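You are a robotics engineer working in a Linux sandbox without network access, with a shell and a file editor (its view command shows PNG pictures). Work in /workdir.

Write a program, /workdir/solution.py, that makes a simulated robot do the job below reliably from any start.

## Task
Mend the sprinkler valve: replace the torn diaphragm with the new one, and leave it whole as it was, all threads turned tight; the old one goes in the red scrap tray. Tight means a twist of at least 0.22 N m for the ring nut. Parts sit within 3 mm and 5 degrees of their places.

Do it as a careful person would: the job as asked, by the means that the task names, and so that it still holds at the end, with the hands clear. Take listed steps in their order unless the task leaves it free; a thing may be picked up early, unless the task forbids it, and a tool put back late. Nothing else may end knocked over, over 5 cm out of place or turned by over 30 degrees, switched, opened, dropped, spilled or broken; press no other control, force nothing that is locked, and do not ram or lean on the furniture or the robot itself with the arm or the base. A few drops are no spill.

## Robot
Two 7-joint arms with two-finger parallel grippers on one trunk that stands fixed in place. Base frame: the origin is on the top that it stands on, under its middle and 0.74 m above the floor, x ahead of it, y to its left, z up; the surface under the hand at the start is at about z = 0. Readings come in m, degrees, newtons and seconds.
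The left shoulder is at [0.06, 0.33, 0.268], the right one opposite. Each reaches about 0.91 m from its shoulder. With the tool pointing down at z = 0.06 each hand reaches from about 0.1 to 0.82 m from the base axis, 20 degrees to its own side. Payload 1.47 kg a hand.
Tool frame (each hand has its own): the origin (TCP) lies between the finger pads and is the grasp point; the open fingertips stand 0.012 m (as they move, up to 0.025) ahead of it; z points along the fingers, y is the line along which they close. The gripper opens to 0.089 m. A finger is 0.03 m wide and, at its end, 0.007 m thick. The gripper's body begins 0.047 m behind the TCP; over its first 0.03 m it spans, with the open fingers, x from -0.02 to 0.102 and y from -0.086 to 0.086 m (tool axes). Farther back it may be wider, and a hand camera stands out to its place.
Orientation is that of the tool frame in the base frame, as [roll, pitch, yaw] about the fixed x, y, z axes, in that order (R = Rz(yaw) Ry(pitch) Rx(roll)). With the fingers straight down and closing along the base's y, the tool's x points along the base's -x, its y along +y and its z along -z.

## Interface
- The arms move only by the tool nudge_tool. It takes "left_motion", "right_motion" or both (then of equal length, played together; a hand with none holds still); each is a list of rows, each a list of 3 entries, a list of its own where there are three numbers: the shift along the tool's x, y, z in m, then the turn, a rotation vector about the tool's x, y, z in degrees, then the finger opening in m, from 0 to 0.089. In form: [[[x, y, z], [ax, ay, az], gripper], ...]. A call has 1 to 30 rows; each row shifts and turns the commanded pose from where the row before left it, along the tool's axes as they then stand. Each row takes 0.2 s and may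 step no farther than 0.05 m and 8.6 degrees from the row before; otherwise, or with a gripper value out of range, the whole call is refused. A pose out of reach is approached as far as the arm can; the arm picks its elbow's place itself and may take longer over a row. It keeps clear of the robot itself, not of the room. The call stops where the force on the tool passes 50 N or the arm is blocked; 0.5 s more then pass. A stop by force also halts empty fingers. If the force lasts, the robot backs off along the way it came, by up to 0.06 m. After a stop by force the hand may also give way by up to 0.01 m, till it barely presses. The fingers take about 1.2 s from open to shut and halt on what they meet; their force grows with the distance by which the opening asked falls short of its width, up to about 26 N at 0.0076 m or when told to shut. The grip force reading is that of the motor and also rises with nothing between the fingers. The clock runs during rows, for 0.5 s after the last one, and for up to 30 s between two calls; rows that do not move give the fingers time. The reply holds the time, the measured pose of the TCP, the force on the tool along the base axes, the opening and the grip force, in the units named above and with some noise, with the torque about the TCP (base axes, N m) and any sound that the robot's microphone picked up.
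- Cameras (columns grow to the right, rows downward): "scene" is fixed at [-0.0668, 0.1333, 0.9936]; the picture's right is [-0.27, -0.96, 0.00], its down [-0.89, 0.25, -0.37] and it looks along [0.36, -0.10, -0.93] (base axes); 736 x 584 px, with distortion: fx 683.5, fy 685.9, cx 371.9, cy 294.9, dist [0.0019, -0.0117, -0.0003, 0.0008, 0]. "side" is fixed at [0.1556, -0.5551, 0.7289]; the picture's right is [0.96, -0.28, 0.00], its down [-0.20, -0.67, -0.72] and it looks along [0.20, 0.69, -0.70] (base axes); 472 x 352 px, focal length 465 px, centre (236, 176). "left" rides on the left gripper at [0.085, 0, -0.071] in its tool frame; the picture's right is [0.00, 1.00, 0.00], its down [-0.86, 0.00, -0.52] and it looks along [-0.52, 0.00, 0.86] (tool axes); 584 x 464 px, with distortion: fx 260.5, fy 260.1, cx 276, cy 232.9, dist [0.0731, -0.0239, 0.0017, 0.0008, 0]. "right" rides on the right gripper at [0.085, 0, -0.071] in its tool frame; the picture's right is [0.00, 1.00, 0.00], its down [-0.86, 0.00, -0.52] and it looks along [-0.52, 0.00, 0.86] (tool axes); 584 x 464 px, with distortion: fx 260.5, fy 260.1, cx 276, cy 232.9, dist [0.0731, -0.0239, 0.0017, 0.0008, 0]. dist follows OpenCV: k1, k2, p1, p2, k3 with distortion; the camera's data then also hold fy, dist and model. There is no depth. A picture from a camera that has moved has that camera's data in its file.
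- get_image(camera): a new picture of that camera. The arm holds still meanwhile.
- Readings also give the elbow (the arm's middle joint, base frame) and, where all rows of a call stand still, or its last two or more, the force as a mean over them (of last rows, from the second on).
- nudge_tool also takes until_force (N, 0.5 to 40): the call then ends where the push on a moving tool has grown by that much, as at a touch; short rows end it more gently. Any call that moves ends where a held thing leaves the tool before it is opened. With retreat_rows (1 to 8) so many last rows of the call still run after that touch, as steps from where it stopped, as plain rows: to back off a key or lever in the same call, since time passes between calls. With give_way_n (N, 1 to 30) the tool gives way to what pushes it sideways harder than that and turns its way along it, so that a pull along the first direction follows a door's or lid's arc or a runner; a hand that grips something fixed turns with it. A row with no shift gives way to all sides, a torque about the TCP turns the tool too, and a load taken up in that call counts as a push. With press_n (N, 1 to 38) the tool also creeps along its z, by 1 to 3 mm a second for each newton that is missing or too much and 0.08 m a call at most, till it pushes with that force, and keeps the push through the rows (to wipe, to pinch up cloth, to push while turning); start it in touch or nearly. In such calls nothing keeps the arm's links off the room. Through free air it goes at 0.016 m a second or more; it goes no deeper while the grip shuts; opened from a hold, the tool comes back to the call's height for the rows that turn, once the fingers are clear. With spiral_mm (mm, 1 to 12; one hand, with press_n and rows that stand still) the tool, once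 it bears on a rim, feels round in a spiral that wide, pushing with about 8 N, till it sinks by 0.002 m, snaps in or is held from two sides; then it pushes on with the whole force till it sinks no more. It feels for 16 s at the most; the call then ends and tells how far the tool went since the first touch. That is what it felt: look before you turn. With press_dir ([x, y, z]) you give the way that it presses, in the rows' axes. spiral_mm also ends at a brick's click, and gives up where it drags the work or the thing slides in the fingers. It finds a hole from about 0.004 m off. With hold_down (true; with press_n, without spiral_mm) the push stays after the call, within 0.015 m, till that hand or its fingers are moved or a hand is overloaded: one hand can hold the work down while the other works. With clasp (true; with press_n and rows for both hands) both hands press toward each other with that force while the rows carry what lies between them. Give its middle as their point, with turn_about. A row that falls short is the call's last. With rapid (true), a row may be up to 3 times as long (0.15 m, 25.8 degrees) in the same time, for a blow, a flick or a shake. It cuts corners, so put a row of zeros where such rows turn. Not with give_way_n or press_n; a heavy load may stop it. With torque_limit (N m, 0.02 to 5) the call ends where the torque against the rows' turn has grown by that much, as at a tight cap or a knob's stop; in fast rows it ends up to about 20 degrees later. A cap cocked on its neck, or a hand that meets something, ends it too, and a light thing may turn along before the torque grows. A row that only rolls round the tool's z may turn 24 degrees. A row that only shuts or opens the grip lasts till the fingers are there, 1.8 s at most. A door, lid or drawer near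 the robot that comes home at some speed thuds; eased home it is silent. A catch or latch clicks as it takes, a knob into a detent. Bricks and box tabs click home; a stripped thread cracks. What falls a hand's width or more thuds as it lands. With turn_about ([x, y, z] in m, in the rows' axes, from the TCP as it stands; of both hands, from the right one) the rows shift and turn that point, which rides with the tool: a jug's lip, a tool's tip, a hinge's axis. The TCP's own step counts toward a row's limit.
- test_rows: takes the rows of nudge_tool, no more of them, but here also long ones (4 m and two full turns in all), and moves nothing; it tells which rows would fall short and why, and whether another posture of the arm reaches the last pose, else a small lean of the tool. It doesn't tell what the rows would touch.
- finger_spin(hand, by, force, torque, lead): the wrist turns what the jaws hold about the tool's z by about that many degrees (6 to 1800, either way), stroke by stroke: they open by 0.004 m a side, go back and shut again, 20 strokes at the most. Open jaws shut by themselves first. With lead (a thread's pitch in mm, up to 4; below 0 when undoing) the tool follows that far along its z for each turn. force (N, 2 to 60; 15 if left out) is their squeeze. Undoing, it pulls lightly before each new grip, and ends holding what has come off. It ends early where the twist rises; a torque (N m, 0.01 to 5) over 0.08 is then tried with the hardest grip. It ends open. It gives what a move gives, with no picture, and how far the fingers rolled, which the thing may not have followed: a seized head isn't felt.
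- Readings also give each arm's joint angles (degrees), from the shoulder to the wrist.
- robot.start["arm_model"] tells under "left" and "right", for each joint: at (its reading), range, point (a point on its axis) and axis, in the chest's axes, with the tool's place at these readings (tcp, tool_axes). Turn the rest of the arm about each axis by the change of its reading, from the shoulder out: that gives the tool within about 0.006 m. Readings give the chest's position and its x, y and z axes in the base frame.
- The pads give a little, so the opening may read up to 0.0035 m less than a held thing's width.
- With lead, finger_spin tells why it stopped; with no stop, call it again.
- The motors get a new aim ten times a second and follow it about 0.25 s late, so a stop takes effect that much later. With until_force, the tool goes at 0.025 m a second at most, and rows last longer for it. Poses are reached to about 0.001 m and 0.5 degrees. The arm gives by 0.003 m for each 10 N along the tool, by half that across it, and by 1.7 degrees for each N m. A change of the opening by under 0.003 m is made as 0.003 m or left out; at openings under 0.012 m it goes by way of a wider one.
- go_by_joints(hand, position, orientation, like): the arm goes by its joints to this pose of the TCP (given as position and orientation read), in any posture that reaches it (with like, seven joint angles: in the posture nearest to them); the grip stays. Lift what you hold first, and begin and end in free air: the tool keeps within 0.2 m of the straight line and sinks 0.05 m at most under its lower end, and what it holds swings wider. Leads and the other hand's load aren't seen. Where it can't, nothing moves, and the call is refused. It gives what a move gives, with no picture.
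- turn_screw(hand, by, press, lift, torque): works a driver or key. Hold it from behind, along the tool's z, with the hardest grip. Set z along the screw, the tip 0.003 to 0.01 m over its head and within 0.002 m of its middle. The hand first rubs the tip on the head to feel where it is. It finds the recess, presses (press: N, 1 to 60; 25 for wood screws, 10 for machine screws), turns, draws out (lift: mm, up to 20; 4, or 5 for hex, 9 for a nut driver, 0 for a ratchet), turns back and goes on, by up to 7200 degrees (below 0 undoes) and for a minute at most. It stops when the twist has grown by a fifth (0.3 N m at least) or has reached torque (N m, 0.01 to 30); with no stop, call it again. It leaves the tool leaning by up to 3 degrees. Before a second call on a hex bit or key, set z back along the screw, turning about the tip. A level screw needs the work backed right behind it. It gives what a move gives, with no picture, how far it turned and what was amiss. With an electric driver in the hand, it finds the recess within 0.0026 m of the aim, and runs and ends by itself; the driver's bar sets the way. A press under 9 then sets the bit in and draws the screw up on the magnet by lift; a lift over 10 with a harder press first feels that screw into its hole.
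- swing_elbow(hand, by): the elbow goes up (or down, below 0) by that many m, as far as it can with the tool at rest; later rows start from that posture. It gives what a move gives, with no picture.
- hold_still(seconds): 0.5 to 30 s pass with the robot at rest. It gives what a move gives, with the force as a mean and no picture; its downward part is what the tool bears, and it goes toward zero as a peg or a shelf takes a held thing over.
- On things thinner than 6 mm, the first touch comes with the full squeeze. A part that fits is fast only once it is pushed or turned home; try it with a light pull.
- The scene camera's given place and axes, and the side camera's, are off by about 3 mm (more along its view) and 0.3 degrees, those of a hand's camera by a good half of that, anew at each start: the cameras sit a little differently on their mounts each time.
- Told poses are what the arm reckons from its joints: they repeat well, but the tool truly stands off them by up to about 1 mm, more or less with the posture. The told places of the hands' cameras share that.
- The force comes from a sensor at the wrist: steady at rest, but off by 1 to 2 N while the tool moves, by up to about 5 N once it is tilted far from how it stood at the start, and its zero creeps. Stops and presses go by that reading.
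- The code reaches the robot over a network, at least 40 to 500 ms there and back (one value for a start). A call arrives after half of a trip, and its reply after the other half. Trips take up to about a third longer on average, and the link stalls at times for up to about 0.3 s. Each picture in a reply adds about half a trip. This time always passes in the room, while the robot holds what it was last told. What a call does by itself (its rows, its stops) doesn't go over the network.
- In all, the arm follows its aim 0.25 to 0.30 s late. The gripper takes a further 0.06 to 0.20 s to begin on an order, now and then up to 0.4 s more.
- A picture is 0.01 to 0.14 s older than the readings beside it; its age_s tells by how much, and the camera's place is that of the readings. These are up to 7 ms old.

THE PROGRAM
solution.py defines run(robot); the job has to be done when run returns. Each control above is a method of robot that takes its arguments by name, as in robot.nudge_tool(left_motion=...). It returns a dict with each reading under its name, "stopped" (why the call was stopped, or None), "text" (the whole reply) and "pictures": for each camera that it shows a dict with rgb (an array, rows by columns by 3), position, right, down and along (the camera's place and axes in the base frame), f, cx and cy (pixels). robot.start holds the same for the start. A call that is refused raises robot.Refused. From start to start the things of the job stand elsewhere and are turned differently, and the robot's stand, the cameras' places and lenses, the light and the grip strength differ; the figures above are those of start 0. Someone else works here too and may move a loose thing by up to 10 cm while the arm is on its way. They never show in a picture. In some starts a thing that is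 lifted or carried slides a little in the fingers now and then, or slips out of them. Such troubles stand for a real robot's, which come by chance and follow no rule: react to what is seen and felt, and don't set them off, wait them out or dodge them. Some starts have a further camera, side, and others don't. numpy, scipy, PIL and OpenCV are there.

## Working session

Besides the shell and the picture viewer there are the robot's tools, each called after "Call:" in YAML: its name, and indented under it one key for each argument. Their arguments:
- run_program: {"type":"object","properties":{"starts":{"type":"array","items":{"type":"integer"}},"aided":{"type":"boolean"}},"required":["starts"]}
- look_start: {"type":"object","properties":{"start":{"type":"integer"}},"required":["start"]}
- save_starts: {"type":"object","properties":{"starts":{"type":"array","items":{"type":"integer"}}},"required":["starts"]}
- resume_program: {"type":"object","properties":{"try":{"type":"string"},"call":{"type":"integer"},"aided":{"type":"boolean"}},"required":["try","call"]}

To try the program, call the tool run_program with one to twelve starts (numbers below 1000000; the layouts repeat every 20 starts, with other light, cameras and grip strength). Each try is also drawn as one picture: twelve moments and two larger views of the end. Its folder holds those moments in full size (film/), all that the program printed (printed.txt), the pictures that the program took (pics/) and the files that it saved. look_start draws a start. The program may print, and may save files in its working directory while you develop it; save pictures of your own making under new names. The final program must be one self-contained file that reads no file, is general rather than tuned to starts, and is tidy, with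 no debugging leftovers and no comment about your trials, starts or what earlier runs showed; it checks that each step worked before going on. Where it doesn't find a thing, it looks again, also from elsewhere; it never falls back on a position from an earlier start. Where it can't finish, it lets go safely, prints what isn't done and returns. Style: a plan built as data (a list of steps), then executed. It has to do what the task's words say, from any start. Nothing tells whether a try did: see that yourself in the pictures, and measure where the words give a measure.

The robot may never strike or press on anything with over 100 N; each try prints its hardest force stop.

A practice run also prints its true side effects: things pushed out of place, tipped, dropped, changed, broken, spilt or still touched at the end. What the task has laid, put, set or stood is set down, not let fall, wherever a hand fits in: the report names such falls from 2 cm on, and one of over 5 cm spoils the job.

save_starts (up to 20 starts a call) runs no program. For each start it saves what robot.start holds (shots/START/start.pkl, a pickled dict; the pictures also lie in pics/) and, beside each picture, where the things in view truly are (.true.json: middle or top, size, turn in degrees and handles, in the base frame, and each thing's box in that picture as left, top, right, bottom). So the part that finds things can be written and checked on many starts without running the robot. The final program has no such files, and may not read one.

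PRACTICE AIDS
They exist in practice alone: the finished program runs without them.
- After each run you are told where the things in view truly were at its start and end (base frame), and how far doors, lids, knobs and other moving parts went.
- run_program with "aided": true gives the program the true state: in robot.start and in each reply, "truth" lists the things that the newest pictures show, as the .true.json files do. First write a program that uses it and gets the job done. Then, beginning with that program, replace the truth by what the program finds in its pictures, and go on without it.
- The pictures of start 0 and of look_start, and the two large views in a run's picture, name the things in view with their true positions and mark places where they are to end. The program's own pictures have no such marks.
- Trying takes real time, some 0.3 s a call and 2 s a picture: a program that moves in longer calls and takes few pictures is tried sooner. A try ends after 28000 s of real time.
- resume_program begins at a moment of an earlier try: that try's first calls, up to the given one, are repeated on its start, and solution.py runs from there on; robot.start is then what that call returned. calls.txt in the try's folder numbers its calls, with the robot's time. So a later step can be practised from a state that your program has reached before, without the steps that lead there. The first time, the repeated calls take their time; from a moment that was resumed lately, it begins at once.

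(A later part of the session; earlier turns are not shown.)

View /workdir/runs/032_start109/film.png

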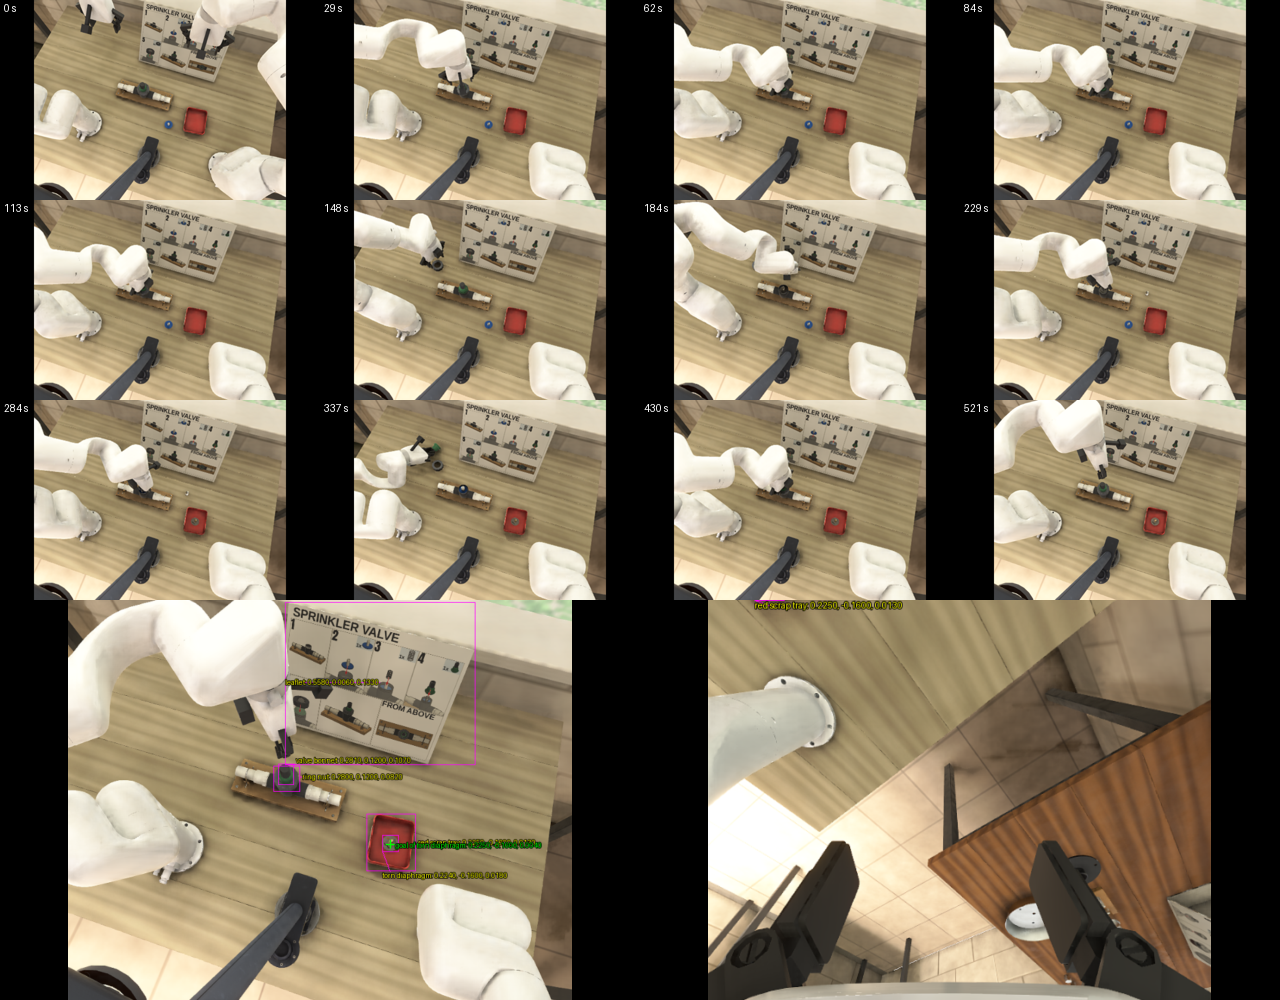

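```bash
cd /workdir; md5sum mend.py solution.py; wc -l mend.py; sed -n 1,420p mend.py
```

```text
878eadd223e5eecd7025d076437d178d  mend.py
878eadd223e5eecd7025d076437d178d  solution.py
1253 mend.py
"""Mend the sprinkler valve: swap the torn diaphragm for the new one and close the valve tight.

Things are found by matching the outlines of simple solids to the colours in the pictures.
The valve's axis is then felt with the fingers, which also calibrates the hand's camera.
Lengths are in metres and angles in degrees.
"""
import contextlib
import itertools
import math
from dataclasses import dataclass, field, replace
from typing import NamedTuple

import cv2
import numpy as np
from scipy.spatial.transform import Rotation

PLAN = [
    ("survey", None),
    ("centre_on_valve", None),
    ("unscrew", "ring nut"),
    ("set_aside", "ring nut"),
    ("set_aside", "bonnet"),
    ("set_aside", "spring"),
    ("scrap", "torn diaphragm"),
    ("insert", "new diaphragm"),
    ("insert", "spring"),
    ("insert", "bonnet"),
    ("screw_on", "ring nut"),
    ("withdraw", None),
]
RESTS_ON = {"spring": "new diaphragm", "bonnet": "spring", "ring nut": "bonnet"}
ATTEMPTS = 16

UP = np.array([0.0, 0.0, 1.0])
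FLAT = np.array([1.0, 1.0, 0.0])
PITCH = 0.003
MOST_TURNING = 2200                 # over twice what the nut's thread takes
TIGHT = 0.4                         # N m, well over the 0.22 that is asked
NUT_TIGHT_AT = 0.072                # height of the nut's foot when it is home
TRAY_FLOOR = 0.004
RIGHTING_LEANS = (-55.0, 35.0)      # a lying part is taken at the first lean and stood up at the second
SHOULDERS = {"left": np.array([0.06, 0.33, 0.0]), "right": np.array([0.06, -0.33, 0.0])}
SHOULDER_HEIGHT = 0.268


class Retry(Exception):
    """The step did not work and is to be begun again."""


class Stuck(Retry):
    """An arm has been held up."""

    def __init__(self, hand):
        super().__init__("the arm did not get where it was sent")
        self.hand = hand


class Slipped(Retry):
    """What the fingers held has fallen."""

    def __init__(self, part):
        super().__init__("it slipped out of the fingers")
        self.part = part


class GiveUp(Exception):
    """The job cannot be finished."""


# ---------------------------------------------------------------------------------------------
# Shapes: lists of (material, corners of a convex solid), from the foot upward.

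def turn(axis, degrees):
    return Rotation.from_euler(axis, degrees, degrees=True).as_matrix()


def azimuth(direction):
    return math.degrees(math.atan2(direction[1], direction[0]))


def nearest_turn(angle, near):
    """The same angle, give or take whole turns, that lies nearest to another."""
    return near + (angle - near + 180) % 360 - 180


def drum(radius, low, high, top_radius=None):
    a = np.linspace(0, 2 * np.pi, 32, endpoint=False)
    return np.vstack([np.column_stack([r * np.cos(a), r * np.sin(a), np.full_like(a, z)])
                      for r, z in ((radius, low), (top_radius or radius, high))])


def pipe(radius, half_length):
    return drum(radius, -half_length, half_length)[:, [0, 2, 1]] + 0.037 * UP


def box(xs, ys, zs):
    return np.array([[x, y, z] for x in xs for y in ys for z in zs])


def posed(shape, place, axes=np.eye(3)):
    return [(material, corners @ axes.T + place) for material, corners in shape]


def corners_of(shape):
    return np.vstack([corners for _, corners in shape])


def diaphragm(disc, stem):
    return [(disc, drum(0.019, 0.0005, 0.004)), (stem, drum(0.0048, 0.004, 0.0245))]


BODY = [("board", box((-0.045, 0.045), (-0.14, 0.14), (0.0, 0.012))), ("white", pipe(0.0155, 0.13)),
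        ("dark", pipe(0.018, 0.05)), ("dark", drum(0.0245, 0.025, 0.081))]
FITTINGS = [("any", pipe(0.02, 0.138))] + [("any", box((-0.043, 0.043), (0.1 * end, 0.138 * end), (0.0, 0.015)))
                                           for end in (-1, 1)]
NUT = [("grey", drum(0.029, 0.001, 0.0172)), ("hole", drum(0.016, 0.0152, 0.0152))]
BONNET = [("green", drum(0.0235, 0.006, 0.009)), ("green", drum(0.016, 0.009, 0.026)),
          ("green", drum(0.016, 0.026, 0.032, 0.0115)), ("dark", drum(0.0115, 0.032, 0.0595))]
SPRING = [("coil", drum(0.008, -0.0005, 0.0245))]
TRAY = [("red", np.vstack([drum(0.011, 0.0, 0.024) + at for at in box((-0.048, 0.048), (-0.038, 0.038), (0,))]))]
VALVE_TOP = posed(NUT[:1], NUT_TIGHT_AT * UP) + posed(BONNET[1:], 0.075 * UP)
ROBOT = [("any", corners) for corners in
         [drum(0.052, 0.0, 0.06), box((-0.06, 0.067), (-0.026, 0.026), (0.08, 0.115)),
          box((-0.09, 0.015), (-0.03, 0.03), (0.1, 0.25))]
         + [drum(r, 0.0, h) + at for r, h in ((0.064, 0.02), (0.05, 0.25)) for at in SHOULDERS.values()]]


def fingertip(opening):
    """How far the fingertips stand ahead of the TCP."""
    return 0.012 + 0.013 * math.sqrt(max(0.0, 1 - (opening / 0.089) ** 2))


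def fingers(opening):
    tip, half = fingertip(opening), opening / 2
    shape = []
    for side in (-1, 1):
        end = box((-0.015, 0.015), (side * half, side * (half + 0.007)), (tip,))
        knuckle = box((-0.015, 0.015), (side * half, side * (half + 0.02)), (tip - 0.04,))
        root = box((-0.018, 0.018), (side * 0.01, side * (0.055 + 0.7 * half)), (-0.047,))
        shape += [("any", np.vstack([end, knuckle])), ("any", np.vstack([knuckle, root]))]
    return shape


def gripper_points(opening):
    """Points that fill the gripper, in the tool's axes."""
    linkage = [box((-0.022, 0.022), (0.0, side * (0.068 + 0.2 * opening)), (-0.08, -0.045)) for side in (-1, 1)]
    housing = box((-0.038, 0.038), (-0.052, 0.052), (-0.15, -0.075))
    camera = box((0.022, 0.105), (-0.02, 0.02), (-0.1, -0.053))
    blend = np.linspace([1, 0], [0, 1], 6)
    weights = np.kron(np.kron(blend, blend), blend)
    return np.vstack([weights @ corners for corners in [*linkage, housing, camera, *(c for _, c in fingers(opening))]])


class Grip(NamedTuple):
    tips: float                 # how far up a part's axis the fingertips come
    width: float                # the part's width there
    opening: float              # how wide the fingers open around it


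@dataclass(eq=False)
class Thing:
    shape: list
    colour: str                 # the material by which it is spotted
    grips: tuple = ()           # for a part of the valve: when it stands, and when it lies
    tilts: tuple = ()           # of its axis, in the ways in which it can lie
    seat: float = 0.0           # height of its foot when it is put into the valve
    seated: bool = False
    place: np.ndarray = None    # its foot, as last known
    axes: np.ndarray = field(default_factory=lambda: np.eye(3))
    heading: float = None       # the hand's heading when it was set down
    lost: bool = True
    fallen: bool = False        # it may lie any way up, or rest on something
    misses: list = field(default_factory=list)      # where it seemed to be, but could not be taken
    refusals: int = 0           # how often it did not sink into its seat

    @property
    def lying(self):
        return bool(self.axes[2, 2] < 0.5)

    @property
    def grip(self):
        return self.grips[self.lying]

    @property
    def play(self):
        """How far it can slide down in the fingers and still be held."""
        return corners_of(self.shape)[:, 2].max() + 0.004 - self.grips[0].tips

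    def solids(self):
        return posed(self.shape, self.place, self.axes)

    def middle(self):
        return corners_of(self.solids()).mean(axis=0) * FLAT

    def stances(self):
        """The ways in which it may rest on the table, as (height of its foot, axes)."""
        if not self.grips:
            return [(0.0, turn("z", angle)) for angle in range(0, 180, 15)]
        stances = [(0.0, np.eye(3) if self.lying else self.axes)]
        for tilt in self.tilts if self.fallen else ():
            height = -np.min(corners_of(self.shape) @ turn("y", tilt)[2])
            angles = range(0, 360, 20) if tilt < 180 else (0,)
            stances += [(height, turn("z", angle) @ turn("y", tilt)) for angle in angles]
        return stances


def job_things():
    stem, rim = Grip(0.014, 0.0084, 0.026), Grip(0.006, 0.039, 0.058)
    nut = Grip(0.0045, 0.0587, 0.075), Grip(0.014, 0.0587, 0.078)
    bonnet = Grip(0.0385, 0.024, 0.042), Grip(0.052, 0.024, 0.05)
    spring = Grip(0.0105, 0.0158, 0.032), Grip(0.016, 0.0158, 0.04)
    return {
        "valve": Thing(BODY + VALVE_TOP, "green"),
        "tray": Thing(TRAY, "red"),
        "ring nut": Thing(NUT, "grey", nut, tilts=(90, 180), seat=0.080, seated=True),
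        "bonnet": Thing(BONNET, "green", bonnet, tilts=(103,), seat=0.075, seated=True),
        "spring": Thing(SPRING, "coil", spring, tilts=(90,), seat=0.074, seated=True),
        "torn diaphragm": Thing(diaphragm("worn", "any"), "worn", (stem, rim), tilts=(125,), seat=0.070, seated=True),
        "new diaphragm": Thing(diaphragm("blue", "white"), "blue", (stem, rim), tilts=(125,), seat=0.070),
    }


# ---------------------------------------------------------------------------------------------
# Seeing

def ramp(value, zero, one):
    return np.clip((value - zero) / (one - zero), 0.0, 1.0)


def blur(image, sigma):
    return cv2.GaussianBlur(image, (0, 0), sigma)


def window(image, low, high):
    """The part of an image between two pixel corners, zero outside it."""
    shift = np.float32([[1, 0, -low[0]], [0, 1, -low[1]]])
    return cv2.warpAffine(image, shift, tuple(map(int, high - low)), flags=cv2.INTER_NEAREST)


def materials(rgb, seen):
    """How much each pixel looks like each material, judged against the colour of the table's wood."""
    log = np.log(blur(np.float32(rgb), 0.7) + 6)
    tone = np.dstack([log[..., 0] - log[..., 1], log[..., 2] - log[..., 1], log.mean(axis=2)])
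    sample = tone[::4, ::4][seen[::4, ::4] > 0]
    wood = np.array([0.09, -0.3, 0.0])
    for width in (0.1, 0.06, 0.04, 0.03, 0.03):
        weight = np.exp(-np.sum((sample - wood)[:, :2] ** 2, axis=1) / (2 * width ** 2)) + 1e-12
        wood = weight @ sample / weight.sum()
    red, blue, light = np.moveaxis(tone - np.float32(wood), 2, 0)
    cool, green = blue - red, -blue - red
    looks = {"blue": ramp(cool, 0.45, 1.1), "green": ramp(green, 0.05, 0.45), "red": ramp(red, 0.25, 0.65)}
    plain = 1 - np.maximum.reduce(list(looks.values()))
    pale = ramp(cool, 0.05, 0.22) * plain
    ground = blur(cv2.morphologyEx(blur(cool, 1.5), cv2.MORPH_OPEN, np.ones((41, 41))), 3)
    looks.update(board=ramp(-cool, 0.05, 0.18) * plain,
                 white=pale * ramp(light, -0.25, 0.15),
                 dark=np.maximum(pale * ramp(light, 0.15, -0.15), plain * ramp(light, -0.6, -1.0)),
                 grey=ramp(cool, 0.03, 0.3) * plain * ramp(light, 0.3, 0.05),
                 worn=ramp(cool, 0.03, 0.18) * plain,
                 coil=ramp(cool - ground, 0.03, 0.15) * plain,
                 wood=ramp(abs(cool), 0.14, 0.08) * ramp(abs(green), 0.14, 0.08) * ramp(light, -1.0, -0.7))
    looks["ground"] = np.maximum.reduce([looks["wood"], looks["board"], looks["red"]])
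    return looks


class View:
    """One picture with its camera. `shift` corrects the camera's told place."""

    def __init__(self, picture, shift=0.0, gripper=None):
        self.eye = np.array(picture["position"]) + shift
        self.axes = np.array([picture["right"], picture["down"], picture["along"]])
        self.focal = np.array([picture["f"], picture.get("fy", picture["f"])])
        self.centre = np.array([picture["cx"], picture["cy"]])
        self.dist = picture.get("dist", np.zeros(5))
        self.size = np.array(picture["rgb"].shape[1::-1])
        self.clear = np.ones(self.size[::-1], np.float32)
        if gripper:
            self.clear[int(0.9 * self.size[1]):] = 0
            self.clear *= 1 - self.covered(gripper)
        self.seen = self.clear
        self.looks = materials(picture["rgb"], self.clear)

    def project(self, points):
        local = (points - self.eye) @ self.axes.T
        flat = np.clip(local[..., :2] / np.maximum(local[..., 2:], 1e-3), -3.0, 3.0)
        x, y = flat[..., 0], flat[..., 1]
        k1, k2, p1, p2, k3 = self.dist
        rr = np.minimum(x * x + y * y, 2.2)
        scale = 1 + rr * (k1 + rr * (k2 + rr * k3))
        bent = [x * scale + 2 * p1 * x * y + p2 * (rr + 2 * x * x), y * scale + 2 * p2 * x * y + p1 * (rr + 2 * y * y)]
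        return np.stack(bent, axis=-1) * self.focal + self.centre

    def covered(self, solids):
        mask = np.zeros(self.size[::-1], np.uint8)
        for _, corners in solids:
            if np.all((corners - self.eye) @ self.axes[2] > 0):
                cv2.fillConvexPoly(mask, cv2.convexHull(np.int32(self.project(corners))), 1)
        return cv2.dilate(mask, np.ones((5, 5)))

    def ignore(self, solids):
        self.seen = self.clear * (1 - self.covered(solids))

    def sample(self, material, points):
        """How much the picture looks like the material at these points; zero where they are not seen."""
        image = np.float32(self.seen * self.looks.get(material, 1.0))
        pixels = np.float32(self.project(points)).reshape(len(points), -1, 2)
        return cv2.remap(image, pixels, None, cv2.INTER_LINEAR).reshape(points.shape[:-1])

    def share(self, material, place, radius):
        """The share of a circle, as far as it is seen, that shows the material."""
        circle = drum(radius, 0.0, 0.0) + place
        return self.sample(material, circle).sum() / max(self.sample("any", circle).sum(), 8.0)

    def match(self, solids, reach, edge):
        """Slide the solids' outlines over the picture. Gives the best level shift and its quality, 0 to 1."""
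        middle = corners_of(solids).mean(axis=0)
        pixel = self.project(middle)
        if np.any(pixel < 0) or np.any(pixel > self.size) or np.linalg.norm(middle - self.eye) < 0.07:
            return np.zeros(3), 0.0
        per_metre = (self.project(middle + 0.001 * np.eye(3)[:2]) - pixel).T / 0.001
        scale = np.abs(per_metre).sum(axis=1).max()
        sigma, slack = max(1.2, edge * scale), int(reach * scale) + 2
        pixels = self.project(corners_of(solids))
        low, high = np.int32(pixels.min(axis=0) - 3 * sigma), np.int32(pixels.max(axis=0) + 3 * sigma)
        names = sorted({material for material, _ in solids})
        canvas = np.zeros(3 * (high - low)[::-1], np.uint8)
        to_eye = self.eye - middle
        for material, corners in sorted(solids, key=lambda solid: (solid[0] == "hole", solid[1].mean(axis=0) @ to_eye)):
            hull = cv2.convexHull(np.int32(16 * (3 * (self.project(corners) - low) + 1)))
            cv2.fillConvexPoly(canvas, hull, names.index(material) + 1, shift=4)
        seen, around = window(self.seen, low, high), window(self.seen, low - slack, high + slack)
        response, whole, shown = 0.0, 1e-9, 0.0
        for label, material in enumerate(names, 1):
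            if material in self.looks:
                mask = cv2.resize(np.float32(canvas == label), seen.shape[::-1], interpolation=cv2.INTER_AREA)
                mask = blur(mask, 0.8)
                kernel = mask - blur(mask, sigma)
                whole, shown = whole + np.sum(kernel * mask), shown + np.sum(kernel * mask * seen)
                area = window(self.looks[material], low - slack, high + slack) * around
                response = response + cv2.matchTemplate(area, kernel * seen, cv2.TM_CCORR)
        row, column = np.unravel_index(np.argmax(response[1:-1, 1:-1]), (2 * slack - 1,) * 2)
        peak = response[row:row + 3, column:column + 3]
        fine = [np.clip((c - a) / max(2 * (2 * b - a - c), 1e-9), -1, 1) for a, b, c in (peak[1], peak[:, 1])]
        shift = np.linalg.solve(per_metre, np.array([column, row]) + 1 - slack + fine)
        return np.append(shift, 0.0), float(peak[1, 1] / max(shown, 0.5 * whole))

    def fit(self, shape, place, axes=np.eye(3), reach=0.008):
        """The best match near a place, as (quality, place, axes)."""
        for reach, edge in ((reach, 0.003), (0.002, 0.0015)):
            shift, quality = self.match(posed(shape, place, axes), reach, edge)
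            place = place + shift
        return quality, place, axes

    def search(self, thing, zone):
        """The good matches for a thing, as (quality, place, axes), in a zone (a mask over the table's grid)."""
        coloured = corners_of([solid for solid in thing.shape if solid[0] == thing.colour])
        hits = GRID[zone & (self.sample(thing.colour, GRID + (coloured[:, 2].mean() + 0.005) * UP) > 0.45)]
        rough = []
        for seed in np.unique(np.round(hits / 0.025), axis=0) * 0.025:
            for height, axes in thing.stances():
                place = seed - axes @ coloured.mean(axis=0) * FLAT + height * UP
                shift, quality = self.match(posed(thing.shape, place, axes), 0.018, 0.004)
                rough.append((quality, place + shift, axes))
        found = []
        for quality, place, axes in sorted(rough, key=lambda match: -match[0]):
            rivals = [other[1] for other in found if abs(other[2][2, 2] - axes[2, 2]) < 0.5]
            if quality > 0.25 and sum(np.linalg.norm(place - other) < 0.02 for other in rivals) <= bool(place[2]):
                best = self.fit(thing.shape, place, axes)
                for angle in (8, -8, 4, -4, 2, -2) if place[2] or not thing.grips else ():
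                    other = self.fit(thing.shape, best[1], turn("z", angle) @ best[2])
                    best = other if other[0] > best[0] else best
                found.append(best)
        return found


# ---------------------------------------------------------------------------------------------
# The table as a map

CELL = 0.004
GRID = np.moveaxis(np.mgrid[-0.12:0.759:CELL, -0.62:0.619:CELL, 0:1], 0, -1)[:, :, 0]


def cell(points):
    index = np.clip(np.round((points[..., :2] - GRID[0, 0, :2]) / CELL), 0, np.array(GRID.shape[:2]) - 1).astype(int)
    return index[..., 0], index[..., 1]


def disc(radius):
    return cv2.getStructuringElement(cv2.MORPH_ELLIPSE, (2 * round(radius / CELL) + 1,) * 2)


def depth_inside(mask):
    return cv2.distanceTransform(np.uint8(mask), cv2.DIST_L2, 5) * CELL


def distance_from(place):
    return np.linalg.norm((GRID - place) * FLAT, axis=2)


def relief(solids):
    heights = np.zeros(GRID.shape[:2], np.float32)
    for _, corners in sorted(solids, key=lambda solid: solid[1][:, 2].max()):
        outline = cv2.convexHull(np.int32(np.column_stack(cell(corners)[::-1])))
        cv2.fillConvexPoly(heights, outline, float(corners[:, 2].max()) + 0.002)
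    return heights


def lowest(heights, points, pose):
    """The lowest height of the TCP, over the pose's place, at which points in the tool's axes clear the heights."""
    offsets = points @ pose.axes().T
    return float(np.max(heights[cell(offsets + pose.place)] - offsets[:, 2]))


class Table:
    """Where the table has been seen bare. The rest counts as tall and steep, like the leaflet on its stand."""

    def __init__(self):
        self.bare = np.zeros(GRID.shape[:2], bool)
        self.top = self.bare
```

```bash
cd /workdir; sed -n 420,850p mend.py
```

```text
    def add(self, view, solids):
        view.ignore([])
        wood = (view.sample("wood", GRID) > 0.9) & (distance_from(view.eye) < 1.5 * view.eye[2])
        self.bare |= cv2.morphologyEx(np.uint8(wood), cv2.MORPH_OPEN, disc(0.02)) > 0
        self.bare |= cv2.dilate(relief(solids), disc(0.012)) > 0
        joined = cv2.morphologyEx(np.uint8(self.bare), cv2.MORPH_CLOSE, disc(0.008))
        joined = cv2.morphologyEx(joined, cv2.MORPH_OPEN, disc(0.008))
        _, labels = cv2.connectedComponents(joined)
        self.top = labels == 1 + np.argmax(np.append(np.bincount(labels.ravel())[1:], 0))

    def heights(self, solids, margin):
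        unknown = np.minimum(2.7 * depth_inside(np.repeat(~self.top, 3, axis=1))[:, 1::3], 0.275)
        return cv2.dilate(np.maximum(unknown, relief(solids)), disc(margin))


# ---------------------------------------------------------------------------------------------
# Moving

class Pose(NamedTuple):
    """A pose of the TCP. The heading is the way to the hand's camera; with no lean the fingers point down."""
    place: np.ndarray
    heading: float
    lean: float = 0.0

    def axes(self):
        return turn("z", self.heading) @ turn("y", self.lean) @ np.diag([1.0, -1.0, -1.0])

    def wrist(self):
        return self.place - 0.247 * self.axes()[:, 2]

    def at(self, height):
        return self._replace(place=self.place * FLAT + height * UP)

    def raised(self, rise):
        return self._replace(place=self.place + rise * UP)

    def eased(self):
        """Without a steep lean. That is made and unmade on the spot, or the wrist may flip over on the way."""
        return self._replace(lean=0.0) if self.lean == RIGHTING_LEANS[0] else self

    def apart(self, other):
        """The way to another pose, with the turn counted as a length."""
        return np.linalg.norm(other.place - self.place) + 0.0005 * abs(other.heading - self.heading)


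def between(start, end, step, swing):
    count = max(1, math.ceil(np.linalg.norm(end.place - start.place) / step),
                math.ceil((abs(end.heading - start.heading) + abs(end.lean - start.lean)) / swing))
    return [Pose(*(a + (b - a) * i / count for a, b in zip(start, end))) for i in range(1, count + 1)]


def through(start, route, step, swing):
    return [pose for a, b in zip([start] + route, route) for pose in between(a, b, step, swing)]


def hug(path, floors):
    """Give the poses of a level path the least heights that clear the floors and change by ramps."""
    run = np.cumsum([0] + [a.apart(b) for a, b in zip(path, path[1:])])
    heights = np.max(np.array(floors) - 2 * abs(run[:, None] - run), axis=1)
    return [pose.at(height) for pose, height in zip(path, heights)]


class Hand:
    """One arm. It keeps track of the commanded pose, since the rows are steps from there."""

    def __init__(self, robot, name):
        self.robot, self.name = robot, name
        self.side = 1 if name == "left" else -1
        self.camera_shift = np.zeros(3)
        self.load = None            # the thing in the fingers
        self.load_width = None
        self.load_foot = None       # its foot and its axes, in the tool's axes
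        self.load_axes = None
        self.trail = []             # the poses by which it came through free air
        self.read(robot.start)
        self.opening = min(self.width, 0.089)
        self.pose = self.aim_axes = None
        twist = self.side * robot.start[name + "_joint angles"][6]
        self.find_aim([Pose(self.place, self.outward(self.place) + twist)])

    def read(self, reply):
        self.place = np.array(reply[self.name + "_position"])
        self.axes = Rotation.from_euler("xyz", reply[self.name + "_orientation"], degrees=True).as_matrix()
        self.width = reply[self.name + "_grip_width"]
        self.force = np.array(reply[self.name + "_wrist_force"])
        return reply

    def find_aim(self, path, within=0.003):
        """After a move that ended early: the commanded pose is where the hand stands on its path, or off it."""
        def here(pose):
            return Pose(self.place, nearest_turn(azimuth(self.axes[:, 1]) + 90, pose.heading), pose.lean)

        nearest = min(path, key=lambda pose: pose.apart(here(pose)))
        if np.linalg.norm(nearest.place - self.place) < within and abs(here(nearest).heading - nearest.heading) < 1.5:
            self.pose, self.aim_axes = nearest, nearest.axes()
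        else:
            self.pose, self.aim_axes = here(nearest), self.axes

    def outward(self, place):
        """The heading at a place that leaves the wrist's last joint in the middle of its range."""
        return azimuth(place - SHOULDERS[self.name])

    def at_ease(self, pose):
        """Whether the arm is neither folded up nor stretched out at a pose."""
        return 0.27 < np.linalg.norm(pose.wrist() - SHOULDERS[self.name] - SHOULDER_HEIGHT * UP) < 0.66

    def headings(self, place, liked=None, step=15):
        """The headings that the wrist allows at a place, in steps from the one that is liked, the nearest first."""
        outward, liked = self.outward(place), self.pose.heading if liked is None else liked
        allowed = [liked + angle for angle in range(-720, 721, step) if abs(liked + angle - outward) < 166]
        return sorted(allowed, key=lambda heading: abs(heading - liked) + 360 * (abs(heading - outward) > 140))

    def rows(self, poses):
        rows, place, axes = [], self.pose.place, self.aim_axes
        for pose in poses:
            spin = Rotation.from_matrix(axes.T @ pose.axes()).as_rotvec(degrees=True)
            rows.append([(axes.T @ (pose.place - place)).tolist(), spin.tolist(), self.opening])
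            place, axes = pose.place, pose.axes()
        return {self.name + "_motion": rows}

    def reaches(self, route):
        return "every row is in reach" in self.robot.test_rows(**self.rows(through(self.pose, route, 1.0, 120)))["text"]

    def follow(self, route, step=0.035, swing=8.0, slack=0.008, **limits):
        """Move through the poses, to within the slack. Tells whether one of the limits ended the move."""
        poses = through(self.pose, route, step, swing)
        for first in range(0, len(poses), 30):
            start, part = self.pose, poses[first:first + 30]
            stopped = self.read(self.robot.nudge_tool(**self.rows(part), **limits))["stopped"]
            self.pose, self.aim_axes = part[-1], part[-1].axes()
            miss = Rotation.from_matrix(self.axes @ self.aim_axes.T).as_rotvec()
            short = max(np.linalg.norm(self.place - self.pose.place), 0.08 * np.linalg.norm(miss))
            if stopped or short > 0.008:
                self.find_aim([start] + through(start, part, 0.0005, 1.0))
            self.check_load()
            if stopped and limits:
                return True
            if stopped or short > slack:
                raise Stuck(self)
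        if short <= 0.008 and (self.load or self.opening):
            self.pose = self.pose._replace(place=self.pose.place + 0.35 * (self.place - self.pose.place))
            self.aim_axes = Rotation.from_rotvec(0.35 * miss).as_matrix() @ self.aim_axes
        return False

    def travel(self, route):
        try:
            self.follow(route, step=0.03)
        finally:
            self.trail += route[:1 + np.argmin([self.pose.apart(pose) for pose in route])]

    def back_out(self):
        """Go back a stretch of the way by which the hand came."""
        way, self.trail = self.trail[:-8:-1], self.trail[:-6]
        if way:
            self.follow(way, step=0.005, swing=4.0, until_force=6)

    def roll_to(self, goal):
        """Shift to a pose nearby, then roll to its heading with the fingers open."""
        if self.follow([goal._replace(heading=self.pose.heading), goal], step=0.004, swing=22.0, torque_limit=1.0):
            raise Retry("the fingers met something")

    def lower(self, goal, beyond=0.03):
        """Go gently down onto a pose, or beyond it, until something bears. Gives how far above the pose that was."""
        for _ in range(2):
            near = goal.at(min(self.pose.place[2], goal.place[2] + 0.014))
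            descent = through(self.pose, [goal.at(self.pose.place[2]), near], 0.005, 8.0)
            self.follow(descent + between(near, goal.raised(-beyond), 0.002, 8.0), until_force=4)
            gap = self.place[2] - goal.place[2]
            if gap < 0.002:
                break
        return gap

    def feel_in(self):
        """Feel round in a spiral with the load bearing. Tells whether it sank in or is held from the sides."""
        reply = self.read(self.robot.nudge_tool(**self.rows([self.pose] * 2), press_n=8, spiral_mm=4))
        self.find_aim([self.pose], within=0.0)
        self.check_load()
        return "sank and bears again" in reply["text"]

    def set_opening(self, opening):
        if opening != self.opening or not opening:
            self.opening = opening
            self.read(self.robot.nudge_tool(**{self.name + "_motion": [[[0, 0, 0], [0, 0, 0], opening]]}))

    def grip(self, part):
        """Shut the fingers. Tells whether they hold the part.
        A fallen one may be askew and so wider; off the valve, where nothing else is near, any width will do."""
        self.set_opening(0.0)
        excess = self.width - part.grip.width
        return abs(excess) < 0.003 or part.fallen and (excess > 0 or not part.seated and self.width > 0.005)

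    def take_up(self, part):
        """Note how a gripped part sits in the fingers."""
        self.load, self.load_width, part.seated = part, self.width, False
        self.load_foot = self.axes.T @ (part.place - self.place) * [1, part.fallen, 1]
        self.load_axes = self.pose.axes().T @ part.axes

    def load_pose(self):
        return self.place + self.axes @ self.load_foot, self.pose.axes() @ self.load_axes

    def upright_lean(self):
        """The lean at which the load stands upright."""
        return round(azimuth(-self.load_axes[[2, 0], 2]))

    def check_load(self):
        if self.load and abs(self.width - self.load_width) > 0.003:
            self.set_opening(0.0)
            self.load.fallen, self.load_width = True, self.width
            if self.width < 0.002:
                part, self.load = self.load, None
                part.place, part.axes, part.lost = self.load_pose()[0] * FLAT, np.eye(3), True
                raise Slipped(part)

    def points(self, opening):
        """Points on the gripper and on what it holds, in the tool's axes."""
        if not self.load:
            return gripper_points(opening)
        load = corners_of(posed(self.load.shape, self.load_foot, self.load_axes))
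        return np.vstack([gripper_points(self.width), gripper_points(opening), load, self.load_foot])

    def arm_points(self, pose):
        """Points under the wrist and the forearm at a pose, in the tool's axes."""
        wrist = pose.wrist() - pose.place
        to_shoulder = SHOULDERS[self.name] + SHOULDER_HEIGHT * UP - pose.wrist()
        span = np.linalg.norm(to_shoulder)
        elbow = wrist + 0.55 * to_shoulder + math.sqrt(max(0.0, 0.33 ** 2 - span ** 2 / 4)) * UP
        points = [drum(0.05, -0.03, -0.03) + at for at in np.linspace(0.45 * wrist, wrist, 4)]
        points += [drum(0.09, -0.06, -0.06) + at for at in np.linspace(wrist, elbow, 8)]
        return np.vstack(points) @ pose.axes()

    def view(self):
        picture = self.robot.get_image(camera=self.name)["pictures"][self.name]
        gripper = posed(fingers(self.width), self.place, self.axes)
        if self.load:
            gripper += posed(self.load.shape, *self.load_pose())
        return View(picture, self.axes @ self.camera_shift, gripper)


# ---------------------------------------------------------------------------------------------
# The job

class Job:
    def __init__(self, robot):
        self.robot = robot
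        self.things = job_things()
        self.valve, self.tray, self.nut = (self.things[name] for name in ("valve", "tray", "ring nut"))
        self.under = {self.things[upper]: self.things[lower] for upper, lower in RESTS_ON.items()}
        self.table = Table()
        self.hands = [Hand(robot, name) for name in SHOULDERS]
        self.main = self.hand = self.hands[0]
        self.stroke = None          # the headings between which the main hand turns the nut
        self.goal = None            # the pose that was last made for
        self.shunned = []           # goals on the way to which the arm got stuck

    # What stands where

    def solids(self, without=None):
        known = [thing for thing in self.things.values() if not thing.lost and thing is not without
                 and thing is not self.hand.load]
        return [solid for thing in known for solid in thing.solids()]

    def heights(self, margin, without=None):
        return self.table.heights(ROBOT + self.solids(without), margin)

    def put_valve_at(self, place):
        self.valve.shape, self.valve.place = BODY + FITTINGS, place
        for part in self.things.values():
            if part.seated:
                part.place, part.lost = place + (NUT_TIGHT_AT if part is self.nut else part.seat) * UP, False

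    def spot(self, thing, view):
        """Find a thing on the table in a picture, and note its place."""
        others = ROBOT + self.solids(without=thing)
        view.ignore([solid for solid in others if not (thing.fallen and solid[0] in ("board", "red"))])
        known, expected = thing.place is not None, thing.axes[:, 2]
        origin = thing.middle() if known else np.array([0.25, 0.0, 0.0])
        zone = self.table.top & (distance_from(origin) < 0.3) if known else distance_from(origin) < 0.5
        best = 0.0
        for quality, place, axes in view.search(thing, zone):
            match = replace(thing, place=place, axes=axes)
            middle = match.middle()
            radius = np.linalg.norm(corners_of(match.solids()) * FLAT - middle, axis=1).max() + 0.012
            ground = view.share("ground" if thing.fallen else "wood", middle, radius)
            doubt = known * (np.linalg.norm(middle - origin) / 0.2) ** 2 + 0.1 * (axes[:, 2] @ expected < -0.5)
            doubt += sum(np.linalg.norm(middle - miss) < 0.015 for miss in thing.misses)
            score = quality * (1 + ground) / (1 + doubt)
            if quality > 0.45 and ground > (0.6 if thing.colour == "coil" else 0.25) and score > best:
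                best, thing.place, thing.axes = score, place, axes
        thing.lost = not best
        self.table.add(view, ROBOT + self.solids())
        return not thing.lost

    def scene(self):
        return View(self.robot.get_image(camera="scene")["pictures"]["scene"])

    def views_around(self, place):
        """Pictures of a place and its surroundings, from more and more viewpoints."""
        hand = self.hand
        for away, angle in ((0.0, 0), (0.0, 120), (0.0, 240), (0.12, 0), (0.12, 120), (0.12, 240)):
            over = place * FLAT + turn("z", angle) @ [away, 0, 0] + (0.24 + away) * UP
            liked = nearest_turn(hand.pose.heading + bool(angle) * 120, hand.outward(over))
            if self.approach([Pose(over, heading) for heading in hand.headings(over, liked)[:4]], 0.0, 0.089):
                yield hand.view()
        self.rest(hand)
        yield self.scene()

    def seek(self, thing):
        if not any(self.spot(thing, view) for view in self.views_around(thing.place)):
            raise GiveUp("it is nowhere to be seen")

    # Getting there

    def rest(self, hand):
        place = np.array([0.28, 0.5 * hand.side, 0.4])
        twist = np.clip(hand.pose.heading - hand.outward(hand.pose.place), -90, 90)
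        if hand.place[2] < 0.3:
            hand.follow([hand.pose.at(0.33)], slack=0.03)
        hand.trail = []
        hand.follow([hand.pose.eased(), Pose(place, hand.outward(place) + twist)], slack=0.08)

    def use(self, hand):
        if hand is not self.hand:
            self.rest(self.hand)
            self.hand = hand

    def with_room(self, goals, opening, without=None, barely=False):
        """Those poses at which gripper and arm fit: first the roomy ones, from which the camera sees the work.
        To fit barely, the gripper needs no margin, and may come down on what is low and sturdy."""
        if not goals:
            return []
        points = gripper_points(opening)
        sight = np.linspace([0.015, 0.0, 0.022], [0.085, 0.0, -0.071], 12)
        solids = self.solids(without)
        room, roomy = self.table.heights(solids, 0.0), self.heights(0.016, without)
        if barely:
            tight = self.table.heights([solid for solid in solids if solid[0] not in ("board", "red", "grey")], 0.0)
        else:
            tight = self.heights(0.004, without)
        fitting = [goal for goal in goals if goal.place[2] >= lowest(tight, points, goal)
                   and goal.place[2] >= lowest(room, self.hand.arm_points(goal), goal)
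                   and all(goal.lean != other.lean or goal.apart(other) > 0.02 for other in self.shunned)]
        return sorted(fitting, key=lambda goal: lowest(roomy, np.vstack([points, sight]), goal) > goal.place[2])

    def ways(self, goal, hover, opening):
        """Paths over all obstacles to above a goal. With a load, those that keep low over open table come first."""
        hand, start = self.hand, self.hand.pose
        heights = np.maximum(self.table.heights(self.solids(), 0.012), 0.01 if hand.load else 0.045)
        points = hand.points(opening)
        middle = (start.place + goal.place) / 2
        corners = [np.array([max(middle[0], 0.26), middle[1], 0.0])]
        if hand.load:
            across = self.valve.axes[:, np.argmax(abs(self.valve.axes[0]))]
            corners += [self.valve.place + side * 0.085 * across for side in (-1, 1)]
        paths, first, last = [], start.eased(), goal.eased()
        for via in [[]] + [[end._replace(place=corner)] for corner in corners for end in (first, last)]:
            route = [pose.at(start.place[2]) for pose in (first, *via, last, goal)]
            path = [start] + through(start, route, 0.013, 4.0)
            floors = [lowest(heights, points, pose) + 0.019 for pose in path]
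            above = goal.at(max(floors[-1], goal.place[2] + hover))
            paths.append(hug(path, [max(floors[0], start.place[2]), *floors[1:-1], above.place[2]]) + [above])
        if hand.load:
            clutter, depth = 0.02 + blur(np.sqrt(self.heights(0.0)), 0.04 / CELL), points[:, 2].max()
            paths.sort(key=lambda path: sum(clutter[cell(pose.place)] * (pose.place[2] - depth) for pose in path))
        return paths[:4 if hand.load else 3]

    def approach(self, goals, hover, opening):
        """Travel to above the first goal that the arm can reach, and give that goal."""
        hand = self.hand
        for goal in goals:
            for *path, above in self.ways(goal, hover, opening):
                if hand.reaches(path[::math.ceil(len(path) / 20)] + [path[-1], goal]):
                    if not hand.load:
                        hand.opening = opening
                    self.goal = goal
                    hand.travel([path[0]] + path[:-1:2] + [path[-1], above, above])
                    return goal
        return None

    def grip_pose(self, part, heading, lean=0.0):
        forward, _, down = Pose(0, heading, lean).axes().T
        dip = 0.015 * abs(forward[2])
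        tips = part.place + part.grip.tips * part.axes[:, 2]
        if part.lying:
            tips = tips * FLAT + (0.003 + dip + np.min(corners_of(part.solids())[:, 2])) * UP
            tips += 0.015 * forward * FLAT * (lean == RIGHTING_LEANS[0])
        else:
            tips += max(0.0, 0.003 + dip - part.grip.tips) * UP
        return Pose(tips - fingertip(part.grip.width) * down, heading, lean)

    def put_pose(self, place, heading):
        """The pose that sets the load down at a place: upright, unless the hand would have to lean too far."""
        hand = self.hand
        righting = hand.pose.lean in RIGHTING_LEANS
        pose = Pose(0, heading, min(hand.upright_lean(), RIGHTING_LEANS[1]) if righting else hand.pose.lean)
        depth = np.min(hand.points(hand.width) @ pose.axes()[2])
        return pose._replace(place=place - pose.axes() @ hand.load_foot * FLAT - (depth - 0.0002) * UP)

    # Taking and putting

    def take(self, part):
        """Get a part into the fingers and lift it a little."""
        if self.hand.load is part:
            return
        if part.lost:
            self.seek(part)
        goal = self.reach_into_valve(part) if part.seated else self.reach_for(part)
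        hand = self.hand
        if hand.grip(part):
            hand.take_up(part)
            if not hand.follow([hand.pose.raised(0.015)], step=0.005, until_force=12 if part.fallen else 40):
                return
            hand.load = None
        part.misses.append(part.middle())
        part.seated, part.lost, part.fallen = False, True, True
        self.shunned.append(goal)
        hand.set_opening(part.grip.opening)
        hand.follow([hand.pose.raised(0.05)], step=0.01)
        raise Retry("the fingers did not get hold of it")

    def feel_down(self, goal):
        """Lower the open fingers to a pose. Tells whether they met something, and then stops just above that."""
        hand = self.hand
        blocked = hand.follow([goal.at(hand.pose.place[2]), goal], step=0.004, until_force=5)
        if blocked:
            hand.follow([hand.pose.raised(0.003)])
        return blocked

    def valve_headings(self, liked):
        """The headings to try over the valve, where there is room for those of the stroke."""
        return np.clip(liked, *self.stroke), np.mean(self.stroke), *self.stroke
```

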